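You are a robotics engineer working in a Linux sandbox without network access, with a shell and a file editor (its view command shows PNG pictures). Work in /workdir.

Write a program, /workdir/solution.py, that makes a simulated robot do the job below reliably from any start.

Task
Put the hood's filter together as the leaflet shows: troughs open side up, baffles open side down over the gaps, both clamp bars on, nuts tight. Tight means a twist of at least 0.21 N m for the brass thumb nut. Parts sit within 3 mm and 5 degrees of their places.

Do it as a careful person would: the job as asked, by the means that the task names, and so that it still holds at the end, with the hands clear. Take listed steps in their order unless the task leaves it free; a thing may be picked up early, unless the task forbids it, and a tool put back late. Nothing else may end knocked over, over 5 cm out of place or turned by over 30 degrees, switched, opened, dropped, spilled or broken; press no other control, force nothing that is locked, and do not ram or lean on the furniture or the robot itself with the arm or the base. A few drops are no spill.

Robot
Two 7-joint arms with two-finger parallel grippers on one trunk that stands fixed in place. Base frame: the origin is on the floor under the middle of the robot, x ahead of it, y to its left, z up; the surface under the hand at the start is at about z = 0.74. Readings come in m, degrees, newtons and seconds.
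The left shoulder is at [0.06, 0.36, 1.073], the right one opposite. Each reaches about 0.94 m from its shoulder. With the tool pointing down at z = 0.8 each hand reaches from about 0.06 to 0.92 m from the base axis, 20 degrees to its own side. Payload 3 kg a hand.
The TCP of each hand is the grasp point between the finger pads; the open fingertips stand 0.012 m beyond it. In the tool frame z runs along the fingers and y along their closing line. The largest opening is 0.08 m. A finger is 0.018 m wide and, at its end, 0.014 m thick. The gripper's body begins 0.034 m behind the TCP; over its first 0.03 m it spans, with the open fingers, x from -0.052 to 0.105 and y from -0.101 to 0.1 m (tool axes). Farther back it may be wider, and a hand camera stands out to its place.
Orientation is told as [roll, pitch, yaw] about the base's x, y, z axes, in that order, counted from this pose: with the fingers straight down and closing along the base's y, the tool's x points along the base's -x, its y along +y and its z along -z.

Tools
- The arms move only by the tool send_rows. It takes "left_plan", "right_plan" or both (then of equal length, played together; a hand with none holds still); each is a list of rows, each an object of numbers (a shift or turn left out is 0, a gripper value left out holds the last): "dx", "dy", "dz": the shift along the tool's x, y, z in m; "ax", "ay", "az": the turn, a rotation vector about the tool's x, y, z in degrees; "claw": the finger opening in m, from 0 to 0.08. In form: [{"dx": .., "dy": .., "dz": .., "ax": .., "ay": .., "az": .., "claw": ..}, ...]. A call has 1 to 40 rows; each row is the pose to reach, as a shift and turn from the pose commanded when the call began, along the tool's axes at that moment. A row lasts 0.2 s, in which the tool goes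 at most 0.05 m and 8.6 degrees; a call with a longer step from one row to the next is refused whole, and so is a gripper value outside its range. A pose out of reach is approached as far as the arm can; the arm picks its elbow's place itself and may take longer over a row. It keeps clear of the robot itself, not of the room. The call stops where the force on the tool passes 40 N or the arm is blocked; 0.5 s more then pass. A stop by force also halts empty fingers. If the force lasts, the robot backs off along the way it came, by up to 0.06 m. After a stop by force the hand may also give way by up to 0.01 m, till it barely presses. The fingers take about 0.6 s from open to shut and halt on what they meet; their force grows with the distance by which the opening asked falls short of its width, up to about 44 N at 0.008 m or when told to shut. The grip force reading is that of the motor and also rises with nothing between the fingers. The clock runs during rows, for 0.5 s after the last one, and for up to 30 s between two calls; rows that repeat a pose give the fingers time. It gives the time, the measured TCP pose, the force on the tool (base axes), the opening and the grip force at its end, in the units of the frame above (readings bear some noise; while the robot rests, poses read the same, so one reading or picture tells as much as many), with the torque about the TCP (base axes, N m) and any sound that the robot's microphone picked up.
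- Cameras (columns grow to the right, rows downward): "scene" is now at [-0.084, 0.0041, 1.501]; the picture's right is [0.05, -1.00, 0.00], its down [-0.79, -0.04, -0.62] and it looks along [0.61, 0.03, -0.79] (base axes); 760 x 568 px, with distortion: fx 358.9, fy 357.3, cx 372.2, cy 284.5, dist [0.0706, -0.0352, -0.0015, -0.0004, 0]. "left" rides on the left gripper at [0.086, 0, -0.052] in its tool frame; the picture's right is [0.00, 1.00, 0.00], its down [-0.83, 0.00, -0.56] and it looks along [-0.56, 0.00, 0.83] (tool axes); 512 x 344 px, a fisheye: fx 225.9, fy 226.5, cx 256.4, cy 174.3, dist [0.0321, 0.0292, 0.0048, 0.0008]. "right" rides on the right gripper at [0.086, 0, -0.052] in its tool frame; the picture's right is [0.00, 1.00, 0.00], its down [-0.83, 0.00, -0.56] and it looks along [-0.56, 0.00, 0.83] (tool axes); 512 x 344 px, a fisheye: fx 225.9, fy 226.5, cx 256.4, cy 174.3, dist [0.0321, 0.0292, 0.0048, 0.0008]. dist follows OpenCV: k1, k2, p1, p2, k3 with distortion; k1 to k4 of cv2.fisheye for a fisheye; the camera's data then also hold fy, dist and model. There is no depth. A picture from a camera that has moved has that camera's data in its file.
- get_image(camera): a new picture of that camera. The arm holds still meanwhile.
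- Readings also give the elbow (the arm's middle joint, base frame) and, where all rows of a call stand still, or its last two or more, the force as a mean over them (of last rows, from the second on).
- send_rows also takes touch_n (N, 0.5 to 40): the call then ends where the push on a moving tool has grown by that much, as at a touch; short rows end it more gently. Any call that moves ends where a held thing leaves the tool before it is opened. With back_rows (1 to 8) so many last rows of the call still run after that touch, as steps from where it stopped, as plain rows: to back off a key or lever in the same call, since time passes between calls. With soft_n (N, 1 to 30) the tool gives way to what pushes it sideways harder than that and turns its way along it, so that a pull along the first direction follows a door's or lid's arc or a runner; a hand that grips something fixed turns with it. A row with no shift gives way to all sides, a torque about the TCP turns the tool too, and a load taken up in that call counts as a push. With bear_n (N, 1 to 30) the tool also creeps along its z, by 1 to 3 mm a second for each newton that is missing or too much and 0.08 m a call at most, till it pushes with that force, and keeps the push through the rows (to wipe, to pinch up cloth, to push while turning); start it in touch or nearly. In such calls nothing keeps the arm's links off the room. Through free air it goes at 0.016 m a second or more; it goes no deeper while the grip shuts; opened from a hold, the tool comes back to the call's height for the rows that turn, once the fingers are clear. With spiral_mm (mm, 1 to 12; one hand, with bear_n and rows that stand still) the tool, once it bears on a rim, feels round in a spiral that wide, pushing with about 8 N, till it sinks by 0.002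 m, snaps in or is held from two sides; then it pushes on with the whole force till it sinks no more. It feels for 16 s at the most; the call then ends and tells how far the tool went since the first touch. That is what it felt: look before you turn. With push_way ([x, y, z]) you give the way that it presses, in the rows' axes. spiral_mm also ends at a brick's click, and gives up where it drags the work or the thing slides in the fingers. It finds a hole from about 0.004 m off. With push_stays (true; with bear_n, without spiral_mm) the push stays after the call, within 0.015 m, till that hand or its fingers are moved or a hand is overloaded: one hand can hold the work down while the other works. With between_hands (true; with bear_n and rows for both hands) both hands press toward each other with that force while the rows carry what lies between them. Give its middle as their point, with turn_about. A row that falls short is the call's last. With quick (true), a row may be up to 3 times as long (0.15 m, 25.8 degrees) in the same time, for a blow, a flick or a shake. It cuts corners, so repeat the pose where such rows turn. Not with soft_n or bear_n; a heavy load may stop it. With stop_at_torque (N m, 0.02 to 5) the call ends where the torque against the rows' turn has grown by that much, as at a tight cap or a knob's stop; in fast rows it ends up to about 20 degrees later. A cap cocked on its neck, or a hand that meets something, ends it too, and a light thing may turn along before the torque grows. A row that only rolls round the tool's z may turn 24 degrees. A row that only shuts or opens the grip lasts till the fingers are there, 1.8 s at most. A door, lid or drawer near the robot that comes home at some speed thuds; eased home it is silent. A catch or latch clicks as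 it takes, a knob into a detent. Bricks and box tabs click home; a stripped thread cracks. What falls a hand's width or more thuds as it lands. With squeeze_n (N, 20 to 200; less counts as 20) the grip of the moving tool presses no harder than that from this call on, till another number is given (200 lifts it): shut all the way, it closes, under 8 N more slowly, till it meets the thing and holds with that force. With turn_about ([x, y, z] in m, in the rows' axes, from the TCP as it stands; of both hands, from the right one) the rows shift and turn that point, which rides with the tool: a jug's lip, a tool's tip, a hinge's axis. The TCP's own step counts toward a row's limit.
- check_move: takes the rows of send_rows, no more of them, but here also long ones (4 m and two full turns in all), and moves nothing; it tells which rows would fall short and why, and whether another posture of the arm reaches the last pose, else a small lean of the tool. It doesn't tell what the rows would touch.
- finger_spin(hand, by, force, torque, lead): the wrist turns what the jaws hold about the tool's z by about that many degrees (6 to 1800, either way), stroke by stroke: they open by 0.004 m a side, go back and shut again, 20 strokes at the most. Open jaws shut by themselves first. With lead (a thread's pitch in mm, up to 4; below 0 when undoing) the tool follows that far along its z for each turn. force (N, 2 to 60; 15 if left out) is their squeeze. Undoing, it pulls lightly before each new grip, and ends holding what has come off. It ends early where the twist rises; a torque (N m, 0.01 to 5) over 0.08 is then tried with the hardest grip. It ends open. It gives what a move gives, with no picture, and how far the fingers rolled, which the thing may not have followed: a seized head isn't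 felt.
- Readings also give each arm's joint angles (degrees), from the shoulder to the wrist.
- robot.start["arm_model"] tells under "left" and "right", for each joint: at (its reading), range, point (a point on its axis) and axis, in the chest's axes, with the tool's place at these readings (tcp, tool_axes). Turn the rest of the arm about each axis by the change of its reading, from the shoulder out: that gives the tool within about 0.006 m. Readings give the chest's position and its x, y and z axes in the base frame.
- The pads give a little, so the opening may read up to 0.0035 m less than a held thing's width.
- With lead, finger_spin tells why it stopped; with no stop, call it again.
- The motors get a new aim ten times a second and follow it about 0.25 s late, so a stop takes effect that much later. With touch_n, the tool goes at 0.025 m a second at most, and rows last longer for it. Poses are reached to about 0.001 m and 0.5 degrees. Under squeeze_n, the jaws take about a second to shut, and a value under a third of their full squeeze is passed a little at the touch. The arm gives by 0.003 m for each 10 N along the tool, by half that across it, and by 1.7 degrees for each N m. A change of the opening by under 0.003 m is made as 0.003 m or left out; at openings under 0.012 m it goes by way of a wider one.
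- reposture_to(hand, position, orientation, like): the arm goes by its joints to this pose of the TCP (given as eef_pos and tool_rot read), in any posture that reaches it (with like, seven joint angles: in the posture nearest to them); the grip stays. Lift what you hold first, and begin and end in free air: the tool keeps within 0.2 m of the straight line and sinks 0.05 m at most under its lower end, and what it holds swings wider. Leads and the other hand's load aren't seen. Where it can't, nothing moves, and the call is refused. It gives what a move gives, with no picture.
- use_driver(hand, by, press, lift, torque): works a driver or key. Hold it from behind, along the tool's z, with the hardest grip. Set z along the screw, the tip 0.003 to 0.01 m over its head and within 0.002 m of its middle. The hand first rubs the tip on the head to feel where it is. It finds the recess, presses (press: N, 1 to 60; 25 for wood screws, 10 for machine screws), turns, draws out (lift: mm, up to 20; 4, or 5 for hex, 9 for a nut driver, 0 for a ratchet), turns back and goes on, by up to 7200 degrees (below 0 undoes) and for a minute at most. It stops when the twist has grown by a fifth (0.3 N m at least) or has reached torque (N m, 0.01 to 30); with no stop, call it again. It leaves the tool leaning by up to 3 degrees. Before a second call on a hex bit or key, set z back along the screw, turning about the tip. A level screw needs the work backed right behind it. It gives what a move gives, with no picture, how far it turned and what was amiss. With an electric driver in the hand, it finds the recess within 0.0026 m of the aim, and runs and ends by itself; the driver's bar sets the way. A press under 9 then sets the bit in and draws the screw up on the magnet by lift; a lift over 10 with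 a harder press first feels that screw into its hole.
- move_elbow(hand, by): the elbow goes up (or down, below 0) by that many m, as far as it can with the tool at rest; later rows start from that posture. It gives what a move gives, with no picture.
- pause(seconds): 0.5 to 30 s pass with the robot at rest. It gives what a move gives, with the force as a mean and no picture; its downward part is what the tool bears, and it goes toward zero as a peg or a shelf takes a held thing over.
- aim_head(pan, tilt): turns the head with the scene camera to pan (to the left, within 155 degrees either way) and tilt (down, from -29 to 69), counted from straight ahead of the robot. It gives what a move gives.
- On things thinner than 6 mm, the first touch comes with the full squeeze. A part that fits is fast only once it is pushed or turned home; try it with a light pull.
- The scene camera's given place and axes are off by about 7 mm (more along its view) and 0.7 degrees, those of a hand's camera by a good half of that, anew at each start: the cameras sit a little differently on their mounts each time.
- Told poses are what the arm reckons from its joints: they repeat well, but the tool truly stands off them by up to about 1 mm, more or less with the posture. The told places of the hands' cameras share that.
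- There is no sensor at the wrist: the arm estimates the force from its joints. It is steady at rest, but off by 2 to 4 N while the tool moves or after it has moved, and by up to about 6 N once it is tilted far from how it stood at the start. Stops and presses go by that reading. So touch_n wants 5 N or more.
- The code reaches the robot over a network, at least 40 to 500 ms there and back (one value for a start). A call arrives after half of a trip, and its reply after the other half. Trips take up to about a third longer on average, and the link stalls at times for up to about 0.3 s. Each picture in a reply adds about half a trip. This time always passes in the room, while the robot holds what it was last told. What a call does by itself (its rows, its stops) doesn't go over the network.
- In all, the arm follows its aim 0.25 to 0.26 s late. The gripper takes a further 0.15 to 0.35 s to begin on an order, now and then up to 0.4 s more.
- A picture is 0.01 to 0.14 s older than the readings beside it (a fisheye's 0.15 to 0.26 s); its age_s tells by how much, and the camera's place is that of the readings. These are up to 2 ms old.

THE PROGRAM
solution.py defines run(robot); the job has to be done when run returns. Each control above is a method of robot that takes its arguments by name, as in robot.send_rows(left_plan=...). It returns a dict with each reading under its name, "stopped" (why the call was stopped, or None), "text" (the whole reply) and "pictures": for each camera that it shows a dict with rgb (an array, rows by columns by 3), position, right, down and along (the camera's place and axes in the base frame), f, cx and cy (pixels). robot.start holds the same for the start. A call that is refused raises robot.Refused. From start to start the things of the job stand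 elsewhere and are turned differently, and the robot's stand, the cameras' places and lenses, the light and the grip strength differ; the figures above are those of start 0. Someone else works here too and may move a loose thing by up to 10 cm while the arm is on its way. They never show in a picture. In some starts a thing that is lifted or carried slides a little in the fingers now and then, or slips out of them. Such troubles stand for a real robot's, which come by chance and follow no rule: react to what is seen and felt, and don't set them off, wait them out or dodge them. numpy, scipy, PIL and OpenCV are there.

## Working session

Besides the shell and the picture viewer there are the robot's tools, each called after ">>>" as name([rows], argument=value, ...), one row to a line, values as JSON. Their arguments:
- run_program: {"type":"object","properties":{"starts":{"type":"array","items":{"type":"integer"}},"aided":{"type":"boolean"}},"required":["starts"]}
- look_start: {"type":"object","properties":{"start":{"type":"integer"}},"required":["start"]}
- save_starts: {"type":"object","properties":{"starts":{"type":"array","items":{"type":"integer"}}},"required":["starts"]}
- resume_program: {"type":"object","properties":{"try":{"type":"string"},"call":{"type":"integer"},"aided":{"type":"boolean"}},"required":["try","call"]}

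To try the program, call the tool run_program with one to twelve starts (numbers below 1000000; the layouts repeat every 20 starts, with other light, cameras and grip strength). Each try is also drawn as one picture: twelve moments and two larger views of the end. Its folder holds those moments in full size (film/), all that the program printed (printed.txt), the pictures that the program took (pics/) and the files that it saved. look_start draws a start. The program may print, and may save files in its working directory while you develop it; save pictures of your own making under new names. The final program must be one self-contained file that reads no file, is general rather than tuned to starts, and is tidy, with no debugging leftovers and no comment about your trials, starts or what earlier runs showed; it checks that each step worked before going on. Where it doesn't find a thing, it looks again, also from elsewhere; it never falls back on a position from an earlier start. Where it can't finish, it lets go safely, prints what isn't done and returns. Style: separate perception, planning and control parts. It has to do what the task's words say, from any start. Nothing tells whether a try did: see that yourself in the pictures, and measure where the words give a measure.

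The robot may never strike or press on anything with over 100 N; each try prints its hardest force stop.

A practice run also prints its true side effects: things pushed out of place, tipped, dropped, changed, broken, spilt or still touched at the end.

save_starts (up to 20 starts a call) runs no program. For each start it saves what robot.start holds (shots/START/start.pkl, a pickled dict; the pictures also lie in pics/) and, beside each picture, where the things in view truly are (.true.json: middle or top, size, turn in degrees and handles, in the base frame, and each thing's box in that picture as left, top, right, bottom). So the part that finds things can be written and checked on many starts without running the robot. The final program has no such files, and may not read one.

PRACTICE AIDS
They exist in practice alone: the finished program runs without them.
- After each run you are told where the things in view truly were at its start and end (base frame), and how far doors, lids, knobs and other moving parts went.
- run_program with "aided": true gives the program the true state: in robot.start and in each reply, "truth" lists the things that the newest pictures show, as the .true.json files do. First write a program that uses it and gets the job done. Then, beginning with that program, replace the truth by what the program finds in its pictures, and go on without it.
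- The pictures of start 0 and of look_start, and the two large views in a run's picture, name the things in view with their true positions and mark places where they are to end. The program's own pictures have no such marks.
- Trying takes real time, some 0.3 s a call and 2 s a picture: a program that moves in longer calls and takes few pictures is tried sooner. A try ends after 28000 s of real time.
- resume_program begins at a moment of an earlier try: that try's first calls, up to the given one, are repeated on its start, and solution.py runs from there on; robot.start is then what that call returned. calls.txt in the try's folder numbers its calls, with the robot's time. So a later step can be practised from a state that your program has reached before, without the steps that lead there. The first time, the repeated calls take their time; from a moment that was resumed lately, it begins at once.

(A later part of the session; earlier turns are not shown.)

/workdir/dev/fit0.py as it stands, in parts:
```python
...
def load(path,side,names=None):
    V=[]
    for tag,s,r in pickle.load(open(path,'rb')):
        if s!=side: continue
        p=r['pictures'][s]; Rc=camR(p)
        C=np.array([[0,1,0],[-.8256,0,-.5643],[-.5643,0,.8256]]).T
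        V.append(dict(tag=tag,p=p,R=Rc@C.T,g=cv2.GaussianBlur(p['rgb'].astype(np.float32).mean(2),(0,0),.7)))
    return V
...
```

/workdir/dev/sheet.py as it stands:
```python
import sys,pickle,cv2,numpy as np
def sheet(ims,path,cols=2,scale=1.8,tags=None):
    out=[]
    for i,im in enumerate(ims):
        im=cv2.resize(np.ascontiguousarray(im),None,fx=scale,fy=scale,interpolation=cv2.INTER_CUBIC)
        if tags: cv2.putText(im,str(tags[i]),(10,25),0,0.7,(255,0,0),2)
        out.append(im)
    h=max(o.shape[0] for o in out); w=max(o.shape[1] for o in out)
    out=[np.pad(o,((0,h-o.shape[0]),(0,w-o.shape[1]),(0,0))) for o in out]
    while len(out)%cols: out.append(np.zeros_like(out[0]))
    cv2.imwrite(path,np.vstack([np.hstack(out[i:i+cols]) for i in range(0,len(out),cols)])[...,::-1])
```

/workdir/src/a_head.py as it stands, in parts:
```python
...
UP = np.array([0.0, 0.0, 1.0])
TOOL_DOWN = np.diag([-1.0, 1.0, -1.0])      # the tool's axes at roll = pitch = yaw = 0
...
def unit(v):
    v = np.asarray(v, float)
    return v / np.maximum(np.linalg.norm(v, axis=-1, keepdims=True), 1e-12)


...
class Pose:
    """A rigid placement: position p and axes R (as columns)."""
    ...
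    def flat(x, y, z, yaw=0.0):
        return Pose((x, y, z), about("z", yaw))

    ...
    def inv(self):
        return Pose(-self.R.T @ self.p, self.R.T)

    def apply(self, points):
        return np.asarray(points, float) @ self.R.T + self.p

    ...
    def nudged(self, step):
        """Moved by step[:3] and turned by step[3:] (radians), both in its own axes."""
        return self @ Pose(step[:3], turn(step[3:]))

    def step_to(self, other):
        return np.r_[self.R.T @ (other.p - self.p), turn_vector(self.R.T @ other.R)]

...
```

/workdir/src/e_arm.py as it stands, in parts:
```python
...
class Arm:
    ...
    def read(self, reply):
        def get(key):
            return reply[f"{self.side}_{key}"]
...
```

View /workdir/tmp/a.png

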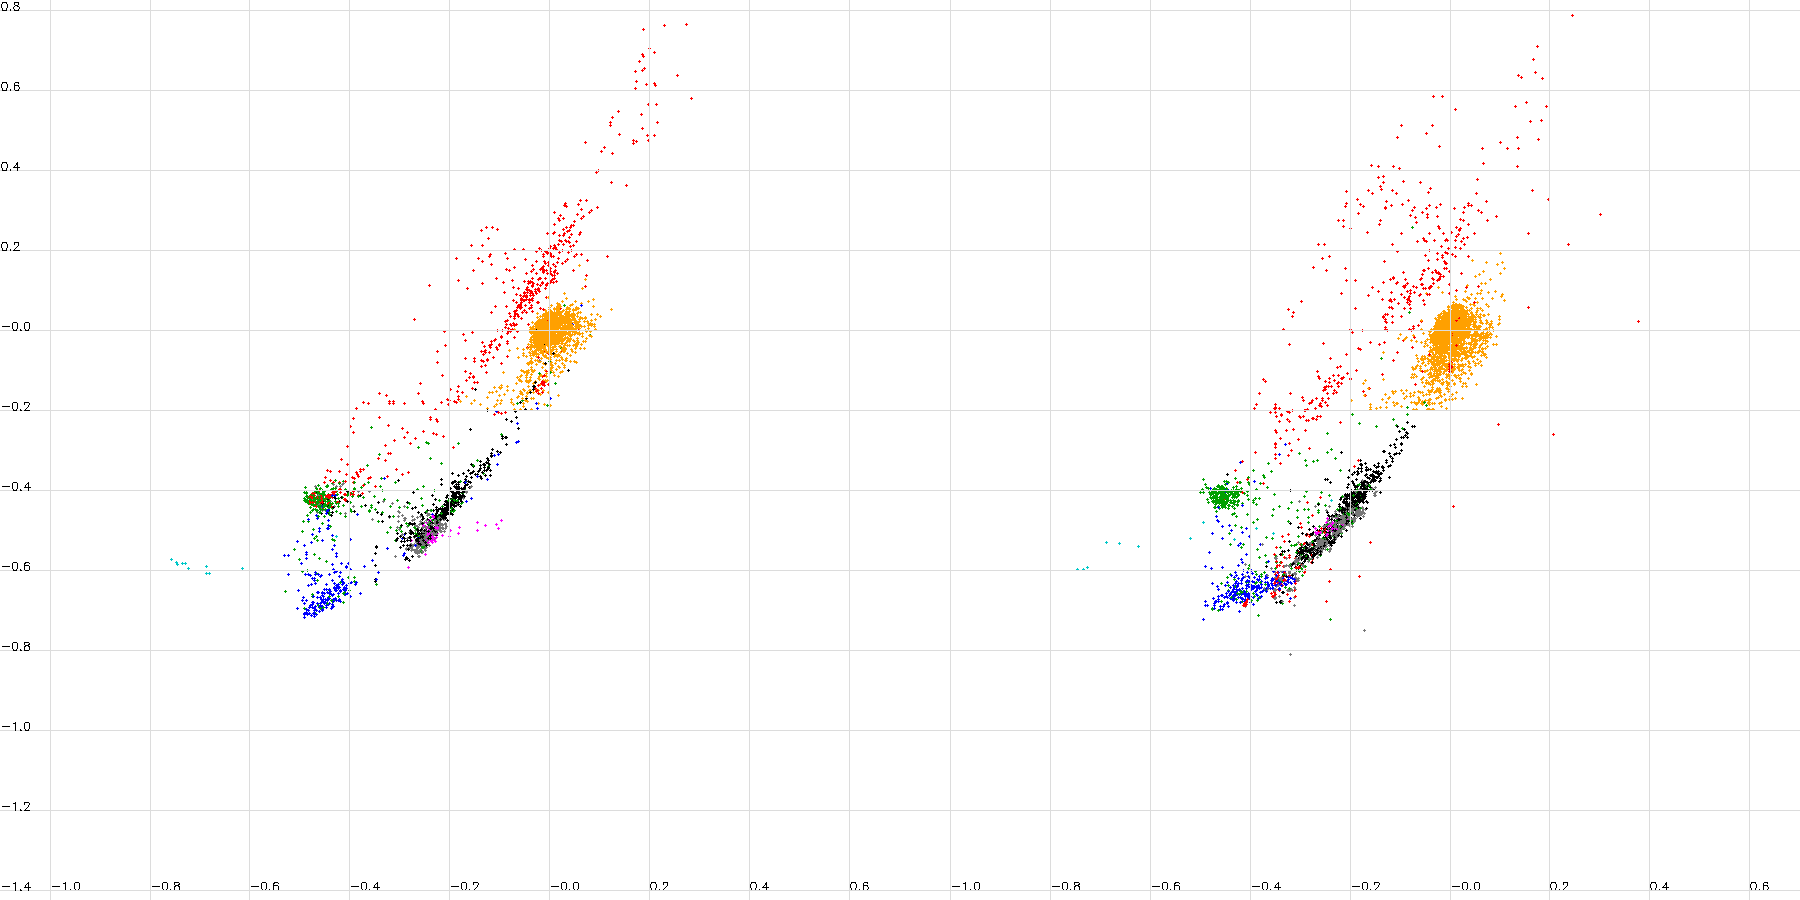

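```bash
cd /workdir; cat > src/b_shapes.py <<'EOF'


# ======================================================================================
# Shapes (given in millimetres, kept in metres)
# ======================================================================================

MM = 0.001
TABLE = 0.74


class Shape:
    """Samples along a thing's edges, and boxes that stand for it where it blocks the view."""

    def __init__(self, name):
        self.name = name
        self.edges = np.zeros((0, 4, 3))    # point, tangent and the normals of the two faces
        self.colours = np.zeros(0, "U5")
        self.creases = np.zeros(0, bool)    # shows even where both faces are in view
        self.boxes = np.zeros((0, 2, 3))
        self.dark = np.zeros(0, bool)

    def edge(self, colour, a, b, faces, spacing, crease=False):
        a, b = np.array(a, float), np.array(b, float)
        count = max(1, round(np.linalg.norm(b - a) / spacing))
        rows = [[(a + (b - a) * (k + 0.5) / count) * MM, unit(b - a), *faces] for k in range(count)]
        self.edges = np.concatenate([self.edges, rows])
        self.colours = np.r_[self.colours, [colour] * count]
        self.creases = np.r_[self.creases, [crease] * count]

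    def solid(self, x, y, z, dark=False):
        self.boxes = np.concatenate([self.boxes, [np.sort([x, y, z]).T * MM]])
        self.dark = np.r_[self.dark, dark]

    def prism(self, colour, corners, z, spacing, edges="top side foot", creases=""):
        """The edges of an upright prism whose corners run anticlockwise."""
        corners = np.array(corners, float)
        sides = np.roll(corners, -1, 0) - corners
        normals = unit(np.c_[sides[:, 1], -sides[:, 0], np.zeros(len(sides))])
        for k, (a, b) in enumerate(zip(corners, corners + sides)):
            lines = {"top": ((*a, z[1]), (*b, z[1]), (normals[k], UP)),
                     "foot": ((*a, z[0]), (*b, z[0]), (normals[k], -UP)),
                     "side": ((*a, z[0]), (*a, z[1]), (normals[k], normals[k - 1]))}
            for name in edges.split():
                self.edge(colour, *lines[name], spacing, name in creases)

    def box(self, colour, x, y, z, spacing, **options):
        (x0, x1), (y0, y1) = sorted(x), sorted(y)
        self.prism(colour, [(x0, y0), (x1, y0), (x1, y1), (x0, y1)], z, spacing, **options)
        self.solid(x, y, z, colour == "black")

    def cylinder(self, colour, x, y, radius, z, count, **options):
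        angles = np.arange(count) * 2 * math.pi / count
        ring = np.c_[np.cos(angles), np.sin(angles)] * radius / math.cos(math.pi / count) ** 0.7
        self.prism(colour, ring + (x, y), z, 2.0, **options)
        half = 0.68 * radius
        if z[1] > z[0]:
            self.solid((x - half, x + half), (y - half, y + half), z)


G = dict(bw=17.65, bx0=85.3, bx1=99.5, bz=20.0, sw=8.15, sx0=71.2, sx1=84.0, sz=11.0, lz=4.0,
         wx=106.0, wy=131.0, wz=24.0, wyz=24.0, tw=21.0, tl=84.0, tt=1.5, aw=21.0, al=100.0, at=8.0,
         rw=11.5, rl=131.0, hole=3.25, nr=13.5, nh=3.1, boss=7.0, nz=-3.0, stud=3.0)


def frame_shape(G=G):
    """x runs along the channels, y along the bars; the origin lies on the table."""
    shape = Shape("frame")
    for end in (-1, 1):
        for y in (-90, -30, 30, 90):
            shape.box("black", (G["bx0"] * end, G["bx1"] * end), (y - G["bw"], y + G["bw"]), (G["lz"], G["bz"]), 4)
            shape.box("black", (G["sx0"] * end, G["sx1"] * end), (y - G["sw"], y + G["sw"]), (G["lz"], G["sz"]), 4)
        shape.solid((101 * end, 106 * end), (-131, 131), (0, G["wz"]))
        shape.solid((-106, 106), (128 * end, 131 * end), (0, G["wyz"]))
        shape.solid((-85, 85), (99 * end, 100.5 * end), (0, 18))
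        shape.edge("steel", (G["wx"] * end, -128, G["wz"]), (G["wx"] * end, 128, G["wz"]), ((end, 0, 0), UP), 6, True)
        shape.edge("steel", (-103, G["wy"] * end, G["wyz"]), (103, G["wy"] * end, G["wyz"]), ((0, end, 0), UP), 6, True)
    return shape


def trough_shape(G=G):
    shape = Shape("trough")
    w, l, t = G["tw"], G["tl"], G["tt"]
    shape.solid((-l, l), (-w, w), (-7, t - 7))
    for side in (-1, 1):
        shape.solid((-l, l), ((w - t) * side, w * side), (-7, 7))
        shape.edge("steel", (-l, w * side, 7), (l, w * side, 7), ((0, side, 0), UP), 4, True)
        shape.edge("steel", (l * side, -18, t - 7), (l * side, 18, t - 7), ((side, 0, 0), UP), 1.5, True)
    return shape


def baffle_shape(G=G):
    shape = Shape("baffle")
    w, l = G["aw"], G["al"]
    shape.solid((-l, l), (-w + 1, w - 1), (-8, 7.5))
    for side in (-1, 1):
        shape.edge("steel", (-l, w * side, G["at"]), (l, w * side, G["at"]), ((0, side, 0), UP), 4, True)
        shape.edge("steel", (l * side, -18, 8), (l * side, 18, 8), ((side, 0, 0), UP), 1.5, True)
    return shape


def bar_shape(G=G, holes=True):
    shape = Shape("bar")
    shape.box("blue", (-G["rl"], G["rl"]), (-G["rw"], G["rw"]), (-4, 4), 4, edges="top foot", creases="top")
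    for x in (-121, 0, 121):
        if holes:
            shape.cylinder("black", x, 0, G["hole"], (4, 4), 16, edges="top", creases="top")
    if not holes:
        shape.cylinder("steel", 0, 0, G["stud"], (4, 11.3), 16, edges="side")
    return shape


def nut_shape(G=G):
    shape = Shape("nut")
    shape.cylinder("brass", 0, 0, G["nr"], (G["nz"], 7), 32, creases="top")
    shape.cylinder("brass", 0, 0, G["boss"], (-7, G["nz"]), 16, edges="side foot")
    shape.cylinder("black", 0, 0, G["nh"], (7, 7), 16, edges="top", creases="top")
    shape.cylinder("black", 0, 0, G["nh"], (-7, -7), 16, edges="foot", creases="foot")
    return shape


def leaflet_shape():
    """The sheet lies in the x-y plane; its lower edge runs along y through the origin."""
    shape = Shape("leaflet")
    shape.box("steel", (0, 304), (-210, 210), (-2, 0), 10, edges="top", creases="top")
    return shape


def hand_shape(opening):
    """The fingers and the gripper's body, a little oversize, in the tool's axes."""
    shape, half = Shape("hand"), opening / MM / 2
    for side in (-1, 1):
        shape.solid((-10, 10), ((half + 1) * side, (half + 16) * side), (-14, 14))
        shape.solid((-12, 12), ((half + 7) * side, (half + 30) * side), (-28, -6))
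        shape.solid((-12, 12), ((half + 12) * side, (half + 42) * side), (-50, -20))
    shape.solid((-50, 32), (-104, 104), (-100, -37))
    return shape


FRAME, TROUGH, BAFFLE, NUT = frame_shape(), trough_shape(), baffle_shape(), nut_shape()
BAR, BAR_ON_STUD, LEAFLET = bar_shape(), bar_shape(holes=False), leaflet_shape()
EOF
cat > src/c_see.py <<'EOF'


# ======================================================================================
# Perception: pictures
# ======================================================================================

# Colours as stretches of the plane (log red/green, log green/blue), counted from the boards' green.
BOARD_GREEN = np.array([-0.12, 0.23])
COLOURS = {"green": ((-0.02, -0.02), (0.03, 0.03), 0.07),
           "wood": ((0.42, 0.27), (0.54, 0.52), 0.09),
           "steel": ((0.15, -0.16), (0.30, 0.05), 0.07),
           "blue": ((-0.06, -0.32), (0.07, -0.23), 0.07)}


def blur(image, sigma):
    return cv2.GaussianBlur(image, (0, 0), sigma)


def ramp(value, low, high):
    return np.clip((value - low) / (high - low), 0, 1)


class Picture:
    """A picture with its lens, its place and the hand that stands in its view."""

    def __init__(self, data, mount=Pose(), hand=()):
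        self.data, self.hand = data, list(hand)
        self.given = Pose(data["position"], np.array([data["right"], data["down"], data["along"]]).T)
        self.camera = self.given @ mount
        self.fisheye = data["model"] == "fisheye"
        self.rgb = blur(np.asarray(data["rgb"], np.float32), 0.6)
        logs = np.log(blur(self.rgb, 0.8) + 4)
        self.light = logs.mean(2)
        chroma = -np.diff(logs, axis=2)
        green = BOARD_GREEN
        for tolerance in (0.12, 0.06):
            sample = chroma[::3, ::3][self.light[::3, ::3] > 3.6]
            sample = sample[np.abs(sample - green).max(1) < tolerance]
            green = np.median(sample, axis=0) if len(sample) > 150 else green
        self.chroma = (chroma - green).astype(np.float32)
        self.layers = {}

    def layer(self, colour):
        """How much each pixel looks like the colour, from 0 to 1."""
        if colour not in self.layers:
            self.layers[colour] = self._likeness(colour).astype(np.float32)
        return self.layers[colour]

    def _likeness(self, colour):
        red, yellow = self.chroma[..., 0], self.chroma[..., 1]
        if colour == "black":
            return np.clip((5.2 - self.light) / 2.4, 0, 1)
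        if colour == "brass":
            return ramp(yellow - np.maximum(0.2 + 0.55 * red, 1.1 * red - 0.02), 0.0, 0.14)
        if colour == "metal":
            return 1 - np.maximum(self.layer("green"), ramp(yellow, 0.10, 0.24))
        a, b, width = (np.array(v, np.float32) for v in COLOURS[colour])
        along = np.clip((self.chroma - a) @ (b - a) / ((b - a) @ (b - a)), 0, 1)
        distance = np.linalg.norm(self.chroma - a - along[..., None] * (b - a), axis=2)
        return ramp(distance, 1.6 * width, 0.6 * width)

    def pixels(self, points):
        c, k = self.camera.inv().apply(points), self.data["dist"]
        if self.fisheye:
            radius = np.hypot(c[..., 0], c[..., 1]) + 1e-12
            angle = np.arctan2(radius, c[..., 2])
            scale = angle * np.polyval([*k[::-1], 1], angle ** 2) / radius
            x, y = c[..., 0] * scale, c[..., 1] * scale
        else:
            a, b = (np.clip(c[..., i] / np.maximum(c[..., 2], 1e-3), -1.4, 1.4) for i in (0, 1))
            r2 = a * a + b * b
            scale = np.polyval([k[4], k[1], k[0], 1], r2)
            x = a * scale + 2 * k[2] * a * b + k[3] * (r2 + 2 * a * a)
            y = b * scale + 2 * k[3] * a * b + k[2] * (r2 + 2 * b * b)
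        return np.stack([self.data["f"] * x + self.data["cx"], self.data["fy"] * y + self.data["cy"]], -1)

    def inside(self, pixels, border=4):
        height, width = self.light.shape
        u, v = pixels[..., 0], pixels[..., 1]
        within = (u > border) & (v > border) & (u < width - border) & (v < height - border)
        if self.fisheye:
            within &= np.hypot(u - width / 2, v - height / 2) < 0.5 * width - border
        return within

    @staticmethod
    def sample(image, pixels):
        return cv2.remap(image, pixels.astype(np.float32), None, cv2.INTER_LINEAR,
                         borderMode=cv2.BORDER_REPLICATE)

    def first_hits(self, points, things):
        """For the ray to each point: the share of its length at which it meets a thing, and
        whether that thing is dark."""
        nearest, dark = np.full(len(points), np.inf), np.zeros(len(points), bool)
        for shape, pose in self.hand + list(things):
            eye = pose.inv().apply(self.camera.p)
            ways = ((points - self.camera.p) @ pose.R + 1e-9).astype(np.float32)
            cuts = (shape.boxes - eye).astype(np.float32)[None] / ways[:, None, None]
            enter = np.minimum(cuts[:, :, 0], cuts[:, :, 1]).max(2)
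            leave = np.maximum(cuts[:, :, 0], cuts[:, :, 1]).min(2)
            enter = np.where((enter < leave) & (enter > 0), enter, np.inf)
            closer = enter.min(1) < nearest
            dark = np.where(closer, shape.dark[enter.argmin(1)], dark)
            nearest = np.minimum(nearest, enter.min(1))
        return nearest, dark


# ======================================================================================
# Perception: fitting a shape's edges
# ======================================================================================

PITCH = 0.5                                 # pixels between the samples across an edge


class Edges:
    """The edges of a shape that a picture can show, and the contrast found across each."""

    def __init__(self, picture, shape, pose, things, reach):
        own, tangent, face_a, face_b = shape.edges.transpose(1, 0, 2)
        sight = unit(pose.inv().apply(picture.camera.p) - own)
        sees_a, sees_b = (sight * face_a).sum(1) > 0, (sight * face_b).sum(1) > 0
        outward = unit(np.cross(tangent, sight))
        lean = np.where((sees_a & sees_b)[:, None], face_a, face_a + face_b)
        outward *= np.sign((outward * lean).sum(1, keepdims=True))
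        keep = (sees_a != sees_b) | (sees_b & shape.creases)
        keep &= np.abs((tangent * sight).sum(1)) < 0.95
        keep &= picture.inside(picture.pixels(pose.apply(own)))
        keep = np.flatnonzero(keep)
        probes = pose.apply(own + 0.5 * MM * (outward + sight))[keep]
        hit, dark = picture.first_hits(probes, [(shape, pose), *things])
        keep = keep[(hit > 0.995) & ~(dark & (shape.colours[keep] == "black"))]
        self.index, self.count = keep, len(keep)
        self.own, self.colours = own[keep], shape.colours[keep]
        self._project(picture, pose, tangent[keep], outward[keep])
        self.offsets = np.arange(-reach, reach + PITCH / 2, PITCH)
        self.peaks = self.places = np.zeros((0, len(self.offsets)))
        if self.count:
            self._measure(picture, reach)

    def _project(self, picture, pose, tangent, outward):
        """Where each sample lies, and how far a step of the pose moves it across its edge."""
        self.at = picture.pixels(pose.apply(self.own))
        moved = picture.pixels(pose.apply(self.own[:, None] + 1e-5 * np.eye(3)))
        flow = (moved - self.at[:, None]) / 1e-5
        self.along = unit(np.einsum("nk,nkp->np", tangent, flow))
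        self.across = self.along[:, ::-1] * (1, -1)
        self.across *= np.sign(np.einsum("nk,nkp,np->n", outward, flow, self.across))[:, None]
        slope = np.einsum("nkp,np->nk", flow, self.across)
        self.slopes = np.c_[slope, np.cross(self.own, slope)]

    def _measure(self, picture, reach):
        """Rates each local peak of contrast from 0 to 1; the shape's colour belongs inside."""
        pad = 6
        span = np.arange(-reach - pad * PITCH, reach + (pad + 0.5) * PITCH, PITCH)
        lines = self.at[:, None] + span[:, None] * self.across[:, None]
        profile = sum(picture.sample(picture.rgb, lines + k * self.along[:, None])
                      for k in (-1.5, 0, 1.5)) / 3

        def shifted(table, k):
            return table[:, pad + k:len(span) - pad + k]

        steep = np.linalg.norm(np.roll(profile, -1, 1) - np.roll(profile, 1, 1), axis=2)
        left, middle, right = (shifted(steep, k) for k in (-1, 0, 1))
        level = (shifted(profile, -3) + shifted(profile, 3)).mean(2) / 2
        contrast = (middle / (4.0 + 0.04 * level)) ** 2
        likeness = np.zeros(steep.shape)
        for colour in set(self.colours):
            rows = self.colours == colour
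            likeness[rows] = picture.sample(picture.layer(colour), lines[rows])
        sense = np.clip(2.5 * (shifted(likeness, -5) - shifted(likeness, 5)), -1, 1)
        is_peak = (middle >= left) & (middle > right) & picture.inside(shifted(lines, 0), 2)
        self.peaks = is_peak * contrast / (1 + contrast) * (0.5 + 0.5 * sense)
        bend = np.minimum(left - 2 * middle + right, -1e-6)
        self.places = self.offsets + PITCH * np.clip(0.5 * (left - right) / bend, -0.5, 0.5)

    def nearness(self, sigma):
        """For each sample and offset, the rating of the best peak within about sigma pixels."""
        table = self.peaks.copy()
        for k in range(1, min(int(2.5 * sigma / PITCH), len(self.offsets) - 1) + 1):
            fade = math.exp(-0.5 * (k * PITCH / sigma) ** 2)
            table[:, k:] = np.maximum(table[:, k:], fade * self.peaks[:, :-k])
            table[:, :-k] = np.maximum(table[:, :-k], fade * self.peaks[:, k:])
        return table

    def rate(self, table, steps):
        columns = np.rint((steps @ self.slopes.T - self.offsets[0]) / PITCH).astype(int)
        return table[np.arange(self.count), np.clip(columns, 0, len(self.offsets) - 1)].sum(1)

    def match(self, step, sigma):
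        """The peak that each sample takes after a step of the pose, and its weight."""
        miss = self.places - (self.slopes @ step)[:, None]
        rating = self.peaks * np.exp(-0.5 * (miss / sigma) ** 2)
        rows, best = np.arange(self.count), rating.argmax(1)
        return self.places[rows, best], rating[rows, best]


class Fit:
    """A fitted pose, the mean rating of its edges, and its covariance in its own axes."""

    def __init__(self, pose, support=0.0, covariance=np.eye(6), count=0):
        self.pose, self.support, self.covariance, self.count = pose, support, covariance, count
        self.doubt = np.sqrt(np.diag(covariance))


def spread_of(x=0.0, y=0.0, z=0.0, roll=0.0, pitch=0.0, yaw=0.0):
    """How far a pose may be off, in millimetres and degrees along its own axes."""
    return np.r_[np.array([x, y, z]) * MM, np.radians([roll, pitch, yaw])] + 1e-7


def coarse_step(views, offset, spread, sigma):
    """The best step of the pose, by drawing ever closer round the best of many random ones."""
    random = np.random.default_rng(0)
    mean, covariance = -offset / spread / 2, np.eye(6)
    for stage in range(8):
        tables = [edges.nearness(max(1.2, sigma * 0.75 ** stage)) for edges in views]
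        draws = random.multivariate_normal(mean, covariance, 1500 if stage == 0 else 400, method="cholesky")
        draws[0], draws[1] = mean, 0
        score = sum(edges.rate(table, draws * spread) for edges, table in zip(views, tables))
        score = score - 0.5 * ((draws + offset / spread) ** 2).sum(1)
        best = draws[np.argsort(-score)[:30]]
        mean, covariance = best[0], np.cov(best.T) + 1e-4 * np.eye(6)
    return mean * spread


def fine_step(views, offset, spread, noise=1.2):
    step, slopes = np.zeros(6), np.concatenate([edges.slopes for edges in views]) / noise
    for sigma in (1.5, 1.2, 1.0, 0.8, 0.8):
        places, weights = map(np.concatenate, zip(*(edges.match(step, sigma) for edges in views)))
        covariance = np.linalg.inv(slopes.T * weights @ slopes + np.diag(spread ** -2.0))
        step = covariance @ (slopes.T * weights @ places / noise - offset / spread ** 2)
    return step, covariance


def fit(pictures, shape, guess, spread, things=(), reaches=(16, 8)):
    """Fits a shape's edges near a guess; things are (shape, pose) pairs that block the view."""
    pose = guess
    for stage, reach in enumerate((*reaches, 4, 4)):
        views = [Edges(picture, shape, pose, things, reach) for picture in pictures]
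        count = sum(edges.count for edges in views)
        if count < 12:
            return Fit(guess)
        offset = guess.step_to(pose)
        if stage < len(reaches):
            step = coarse_step(views, offset, spread, reach / 4)
        else:
            step, covariance = fine_step(views, offset, spread)
        pose = pose.nudged(step)
    support = sum(edges.match(step, 1.0)[1].sum() for edges in views) / count
    return Fit(pose, support, covariance, count)
EOF
cat > dev/lib.py <<'EOF'
import sys,pickle,json,time,glob; sys.path.insert(0,'dev')
from sheet import sheet
import os
for f in ('a_head','b_shapes','c_see','c_find','d_kin'):
    if os.path.exists(f'src/{f}.py'): exec(compile(open(f'src/{f}.py').read(),f'src/{f}.py','exec'))
CAM=Pose((0.086,0,-0.052),np.array([[0,1,0],[-.8256,0,-.5643],[-.5643,0,.8256]]).T)
def tool_of(r,side):
    s=r.get('state')
    if s: return Pose(s[side+'_eef_pos'],Rotation.from_euler('xyz',s[side+'_tool_rot'],degrees=True).as_matrix()@TOOL_DOWN),s[side+'_width']
    return Picture(r['pictures'][side]).given@CAM.inv(),0.08
def pic(r,side,mount=Pose()):
    if side=='scene': return Picture(r['pictures'][side],mount)
    t,w=tool_of(r,side); p=Picture(r['pictures'][side],mount,[(hand_shape(w),t)]); p.tool=t; return p
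def truths(r,n): return [t for t in r['truth'] if t['name'].split()[-1]==n]
def tpose(t):
    n=t['name'].split()[-1]; c=t['centre']
    return Pose.flat(c[0],c[1],TABLE if n=='frame' else c[2],t['yaw']+(0 if n in('bar','nut') else 90))
def draw(p,items,scale=2,things=(),gamma=.8):
    im=cv2.resize((255*(p.data['rgb']/255.)**gamma).astype(np.uint8),None,fx=scale,fy=scale,interpolation=cv2.INTER_CUBIC)
    for shape,pose in items:
        e=Edges(p,shape,pose,[x for x in things if x[1] is not pose],4)
        if not e.count: continue
        _,w=e.match(np.zeros(6),1.0)
        for u,k in zip(e.at,w): cv2.circle(im,tuple(np.round((u+.5)*scale-.5).astype(int)),1,(0,255,0) if k>.5 else (255,255,0) if k>.2 else (255,0,0),-1)
    return im[::-1,::-1] if p.fisheye else im
def fmt(pose): 
    e=Rotation.from_matrix(pose.R).as_euler('xyz',degrees=True); return f'({pose.p[0]*1000:.1f},{pose.p[1]*1000:.1f},{pose.p[2]*1000:.1f} | {e[0]:.1f},{e[1]:.1f},{e[2]:.2f})'
EOF
cat > dev/t6.py <<'EOF'
from lib import *
ims=[]
for n in (3,10,14,17):
    S=pickle.load(open(f'runs/008_start{n}/shots.pkl','rb'))
    for k,(t,s,r) in enumerate(S):
        if t!='frame': continue
        t0=time.time(); p=pic(r,s); g=tpose(truths(r,'frame')[0]); t1=time.time()
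        f=fit([p],FRAME,g,spread_of(4,4,4,.5,.5,1))
        print(n,s,fmt(f.pose),round(f.support,2),f.count,(f.doubt*1000).round(2),round(t1-t0,2),round(time.time()-t1,2))
        ims.append(draw(p,[(FRAME,f.pose)]))
sheet([ims[i] for i in (0,7,16,23)],'tmp/a.png',scale=.95)
EOF
python dev/t6.py
```

```text
3 left (640.2,87.0,740.8 | 0.1,0.5,3.08) 0.72 385 [0.12 0.12 0.2  2.57 2.05 1.1 ] 0.02 0.17
3 left (648.5,94.2,739.9 | 0.0,-0.1,3.10) 0.72 455 [0.13 0.1  0.16 2.01 3.11 1.16] 0.02 0.17
3 left (656.4,85.6,741.2 | -0.2,-0.2,3.19) 0.73 447 [0.1  0.11 0.17 2.23 1.98 0.95] 0.02 0.15
3 right (643.7,85.9,741.2 | -0.3,0.4,2.80) 0.75 381 [0.12 0.12 0.19 2.52 2.04 1.08] 0.02 0.13
3 right (652.2,79.6,741.1 | -0.2,-0.5,2.79) 0.76 451 [0.13 0.1  0.16 1.9  2.98 1.14] 0.02 0.16
3 right (657.4,88.4,741.0 | 0.4,-0.3,2.61) 0.73 447 [0.1  0.11 0.17 2.2  1.98 0.96] 0.02 0.14
10 left (510.4,40.7,740.6 | 0.1,0.1,1.93) 0.71 376 [0.14 0.12 0.21 2.69 2.11 1.19] 0.02 0.14
10 left (509.0,35.0,740.0 | -0.1,0.1,1.87) 0.72 451 [0.13 0.11 0.17 2.07 3.21 1.26] 0.02 0.14
10 left (503.3,36.4,741.1 | -0.0,-0.2,1.86) 0.74 392 [0.12 0.12 0.18 2.44 2.01 1.06] 0.02 0.12
10 right (510.2,35.9,743.9 | 0.4,0.1,2.66) 0.77 371 [0.13 0.12 0.19 2.46 1.97 1.14] 0.02 0.12
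10 right (510.7,36.3,743.7 | 0.2,-0.1,2.26) 0.76 448 [0.13 0.1  0.16 1.92 3.01 1.2 ] 0.02 0.14
10 right (509.3,38.6,743.9 | 0.1,-0.3,1.91) 0.77 396 [0.11 0.12 0.18 2.31 1.98 1.01] 0.02 0.12
14 left (515.5,105.3,741.8 | -0.2,-0.0,0.16) 0.77 377 [0.14 0.12 0.2  2.48 1.97 1.16] 0.02 0.11
14 left (514.6,104.0,741.3 | -0.1,0.1,-0.05) 0.75 450 [0.13 0.11 0.16 2.01 3.07 1.23] 0.02 0.14
14 left (513.4,104.6,740.7 | 0.1,-0.2,0.32) 0.8 399 [0.11 0.11 0.18 2.29 2.   1.  ] 0.02 0.12
14 right (516.9,98.9,742.3 | -0.1,0.4,0.17) 0.74 378 [0.13 0.12 0.2  2.51 1.98 1.16] 0.02 0.11
14 right (519.1,105.8,742.0 | 0.1,-0.4,0.15) 0.75 447 [0.13 0.11 0.17 2.02 3.07 1.22] 0.02 0.13
14 right (512.4,108.2,741.3 | 0.5,-0.5,-0.09) 0.74 401 [0.12 0.12 0.18 2.37 1.96 1.05] 0.02 0.12
17 left (495.6,83.4,735.9 | 0.1,-0.1,-3.66) 0.72 387 [0.14 0.12 0.22 2.75 2.13 1.18] 0.02 0.12
17 left (497.7,76.8,735.3 | -0.3,-0.2,-3.62) 0.73 450 [0.13 0.11 0.18 2.11 3.2  1.26] 0.02 0.15
17 left (490.8,74.4,735.4 | 0.0,-0.0,-3.48) 0.77 410 [0.11 0.12 0.18 2.4  2.01 1.02] 0.02 0.13
17 right (489.3,80.6,740.7 | 0.4,0.1,-3.33) 0.72 383 [0.13 0.12 0.21 2.63 2.09 1.15] 0.02 0.11
17 right (490.6,78.0,740.8 | 0.3,0.3,-3.29) 0.76 454 [0.13 0.1  0.17 2.   3.05 1.17] 0.02 0.13
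17 right (493.5,79.7,740.4 | -0.1,0.0,-3.53) 0.75 442 [0.11 0.11 0.17 2.26 1.97 0.98] 0.02 0.12
```

View /workdir/tmp/a.png

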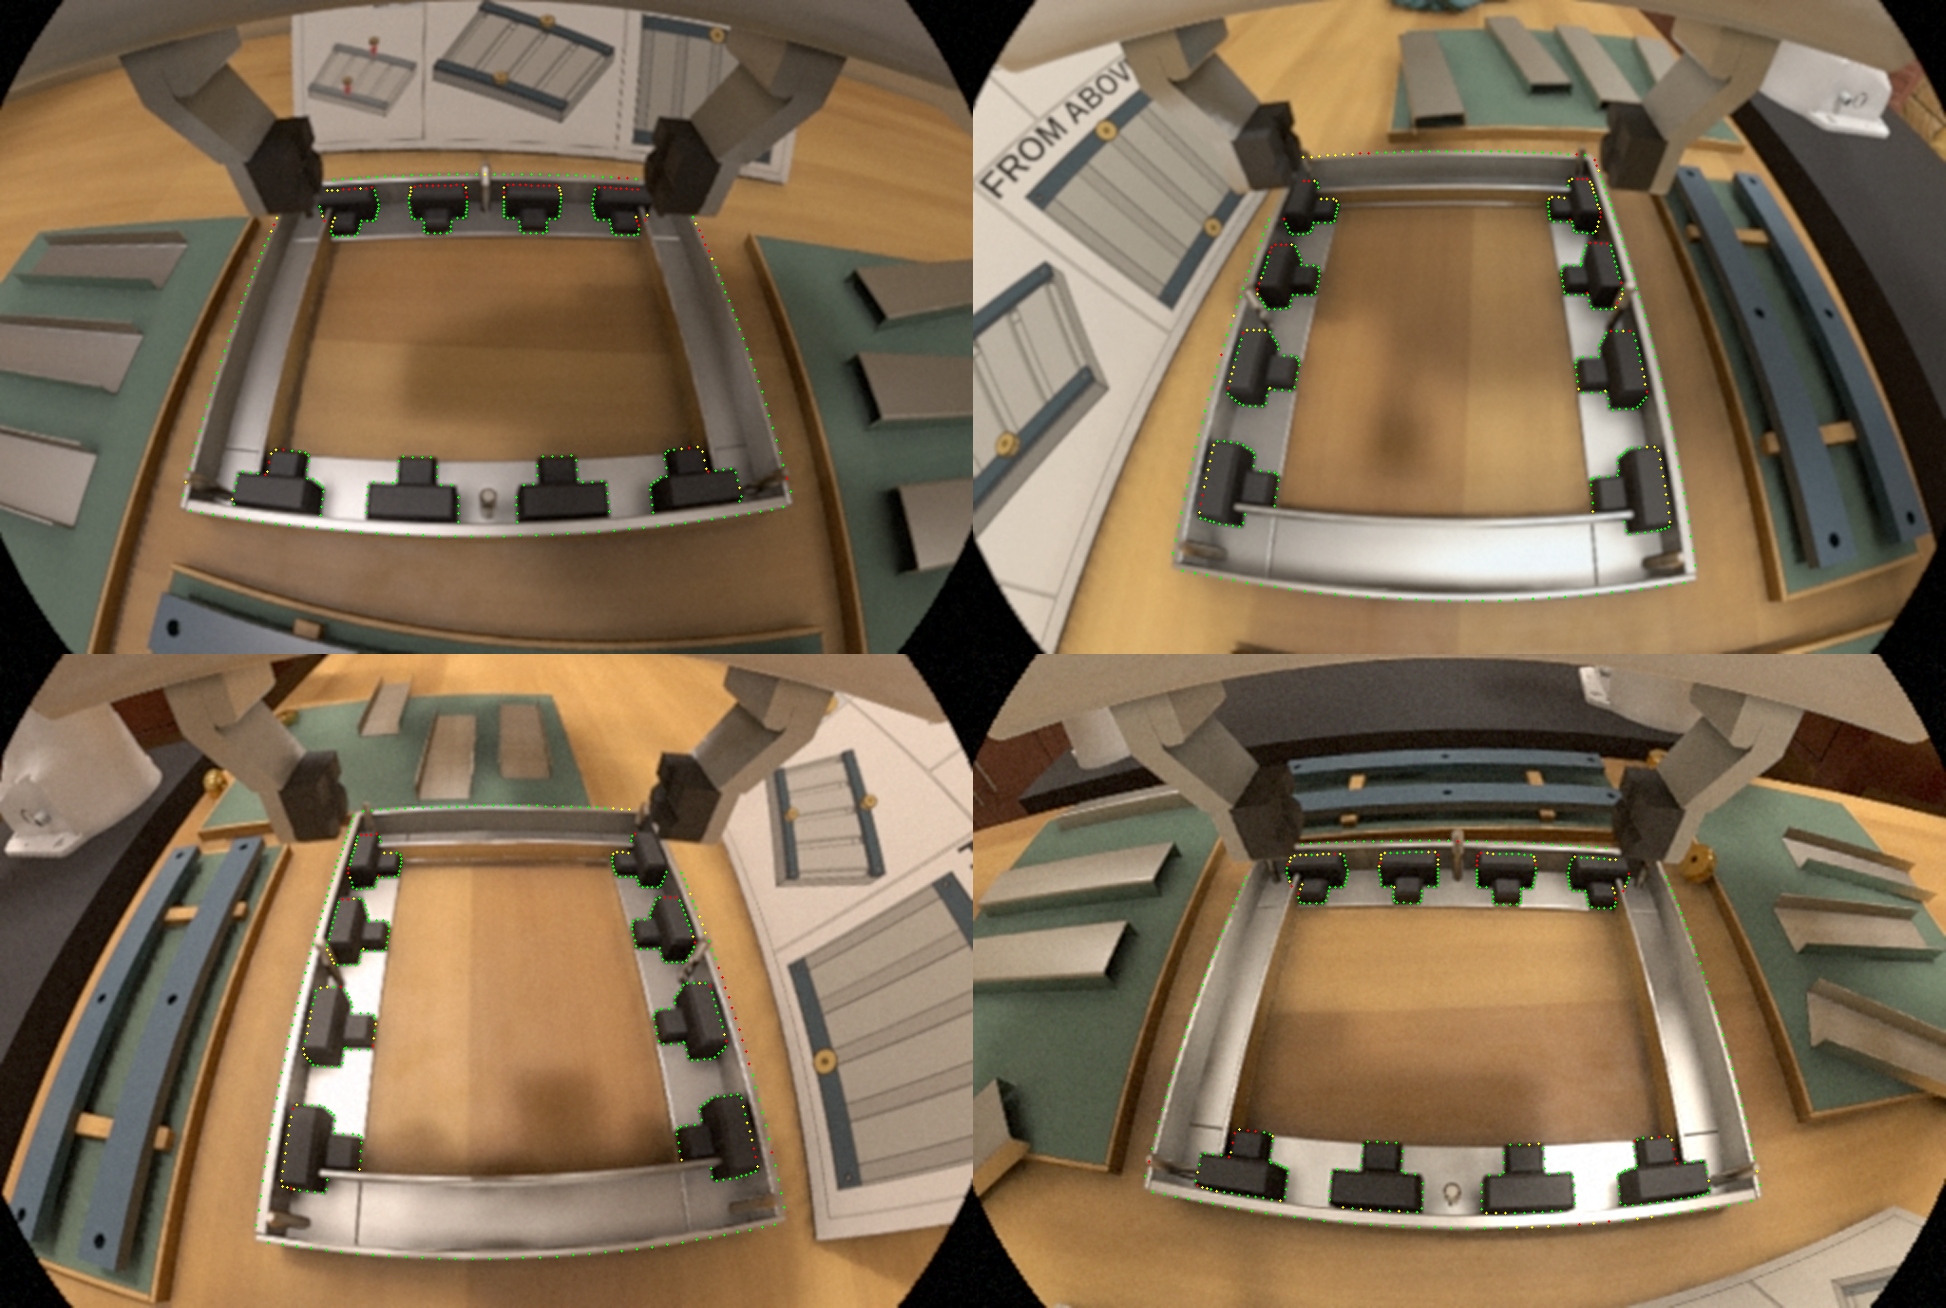

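```bash
cd /workdir; cat > dev/t7.py <<'EOF'
from lib import *
def bundle(V,maker,keys,g,spread,iters=4):
    g=dict(g)
    for it in range(iters):
        sh=maker(g); D=[(maker({**g,k:g[k]+1e-3}).edges[:,0]-sh.edges[:,0])/1e-3 for k in keys]
        H=np.eye(len(keys))*1e-2; b=np.zeros(len(keys)); sup=[]
        for v in V:
            f=fit([v['p']],sh,v['pose'],spread,v.get('things',()),reaches=(12,6) if it==0 else ()); v['pose']=f.pose; sup.append(f.support)
            e=Edges(v['p'],sh,f.pose,v.get('things',()),4); pl,w=e.match(np.zeros(6),1.5 if it<2 else 1.0)
            A=np.array([(d[e.index]*e.slopes[:,:3]).sum(1) for d in D]).T; B=e.slopes
            C=np.linalg.inv(B.T*w@B+np.diag(spread**-2.)); AB=A.T*w@B
            H+=A.T*w@A-AB@C@AB.T; b+=A.T*w@pl-AB@C@(B.T*w@pl)
        d=np.linalg.solve(H,b)
        for k,x in zip(keys,d): g[k]+=x
        print(round(np.mean(sup),3),{k:round(float(g[k]),2) for k in keys})
    print('sd',np.sqrt(np.diag(np.linalg.inv(H))).round(2))
    return g
if __name__=='__main__':
    V=[]
    for n in (3,10,14,17):
        for t,s,r in pickle.load(open(f'runs/008_start{n}/shots.pkl','rb')):
            if t=='frame': V.append(dict(p=pic(r,s),pose=tpose(truths(r,'frame')[0])))
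    for t,s,r in pickle.load(open('runs/002_start0/shots.pkl','rb'))[3:13]: V.append(dict(p=pic(r,s),pose=Pose.flat(.543,.0282,.74,5.2)))
    g=bundle(V,frame_shape,'bw bx0 bx1 bz sw sx0 sx1 sz wx wy wz wyz'.split(),G,spread_of(4,4,4,.5,.5,1),6)
    sheet([draw(v['p'],[(frame_shape(g),v['pose'])]) for v in (V[26],V[28],V[30],V[32])],'tmp/a.png',scale=.95)
EOF
python dev/t7.py
```

```text
0.692 {'bw': 17.61, 'bx0': 85.11, 'bx1': 99.76, 'bz': 20.85, 'sw': 8.11, 'sx0': 70.87, 'sx1': 84.25, 'sz': 11.31, 'wx': 105.6, 'wy': 130.54, 'wz': 24.12, 'wyz': 24.49}
0.714 {'bw': 17.57, 'bx0': 85.11, 'bx1': 100.03, 'bz': 21.39, 'sw': 8.11, 'sx0': 70.84, 'sx1': 84.48, 'sz': 11.5, 'wx': 105.53, 'wy': 130.53, 'wz': 24.18, 'wyz': 24.64}
0.718 {'bw': 17.57, 'bx0': 85.12, 'bx1': 100.07, 'bz': 21.53, 'sw': 8.09, 'sx0': 70.82, 'sx1': 84.62, 'sz': 11.49, 'wx': 105.53, 'wy': 130.46, 'wz': 24.18, 'wyz': 24.88}
0.72 {'bw': 17.56, 'bx0': 85.13, 'bx1': 100.13, 'bz': 21.65, 'sw': 8.09, 'sx0': 70.82, 'sx1': 84.62, 'sz': 11.51, 'wx': 105.53, 'wy': 130.45, 'wz': 24.19, 'wyz': 24.97}
0.721 {'bw': 17.54, 'bx0': 85.13, 'bx1': 100.24, 'bz': 21.78, 'sw': 8.08, 'sx0': 70.82, 'sx1': 84.62, 'sz': 11.55, 'wx': 105.53, 'wy': 130.44, 'wz': 24.2, 'wyz': 25.02}
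0.722 {'bw': 17.52, 'bx0': 85.12, 'bx1': 100.41, 'bz': 21.97, 'sw': 8.07, 'sx0': 70.81, 'sx1': 84.62, 'sz': 11.61, 'wx': 105.51, 'wy': 130.42, 'wz': 24.22, 'wyz': 25.1}
sd [ 0.02  0.05  0.07  0.08  0.03  0.05 10.    0.14  0.06  0.07  0.07  0.1 ]
```

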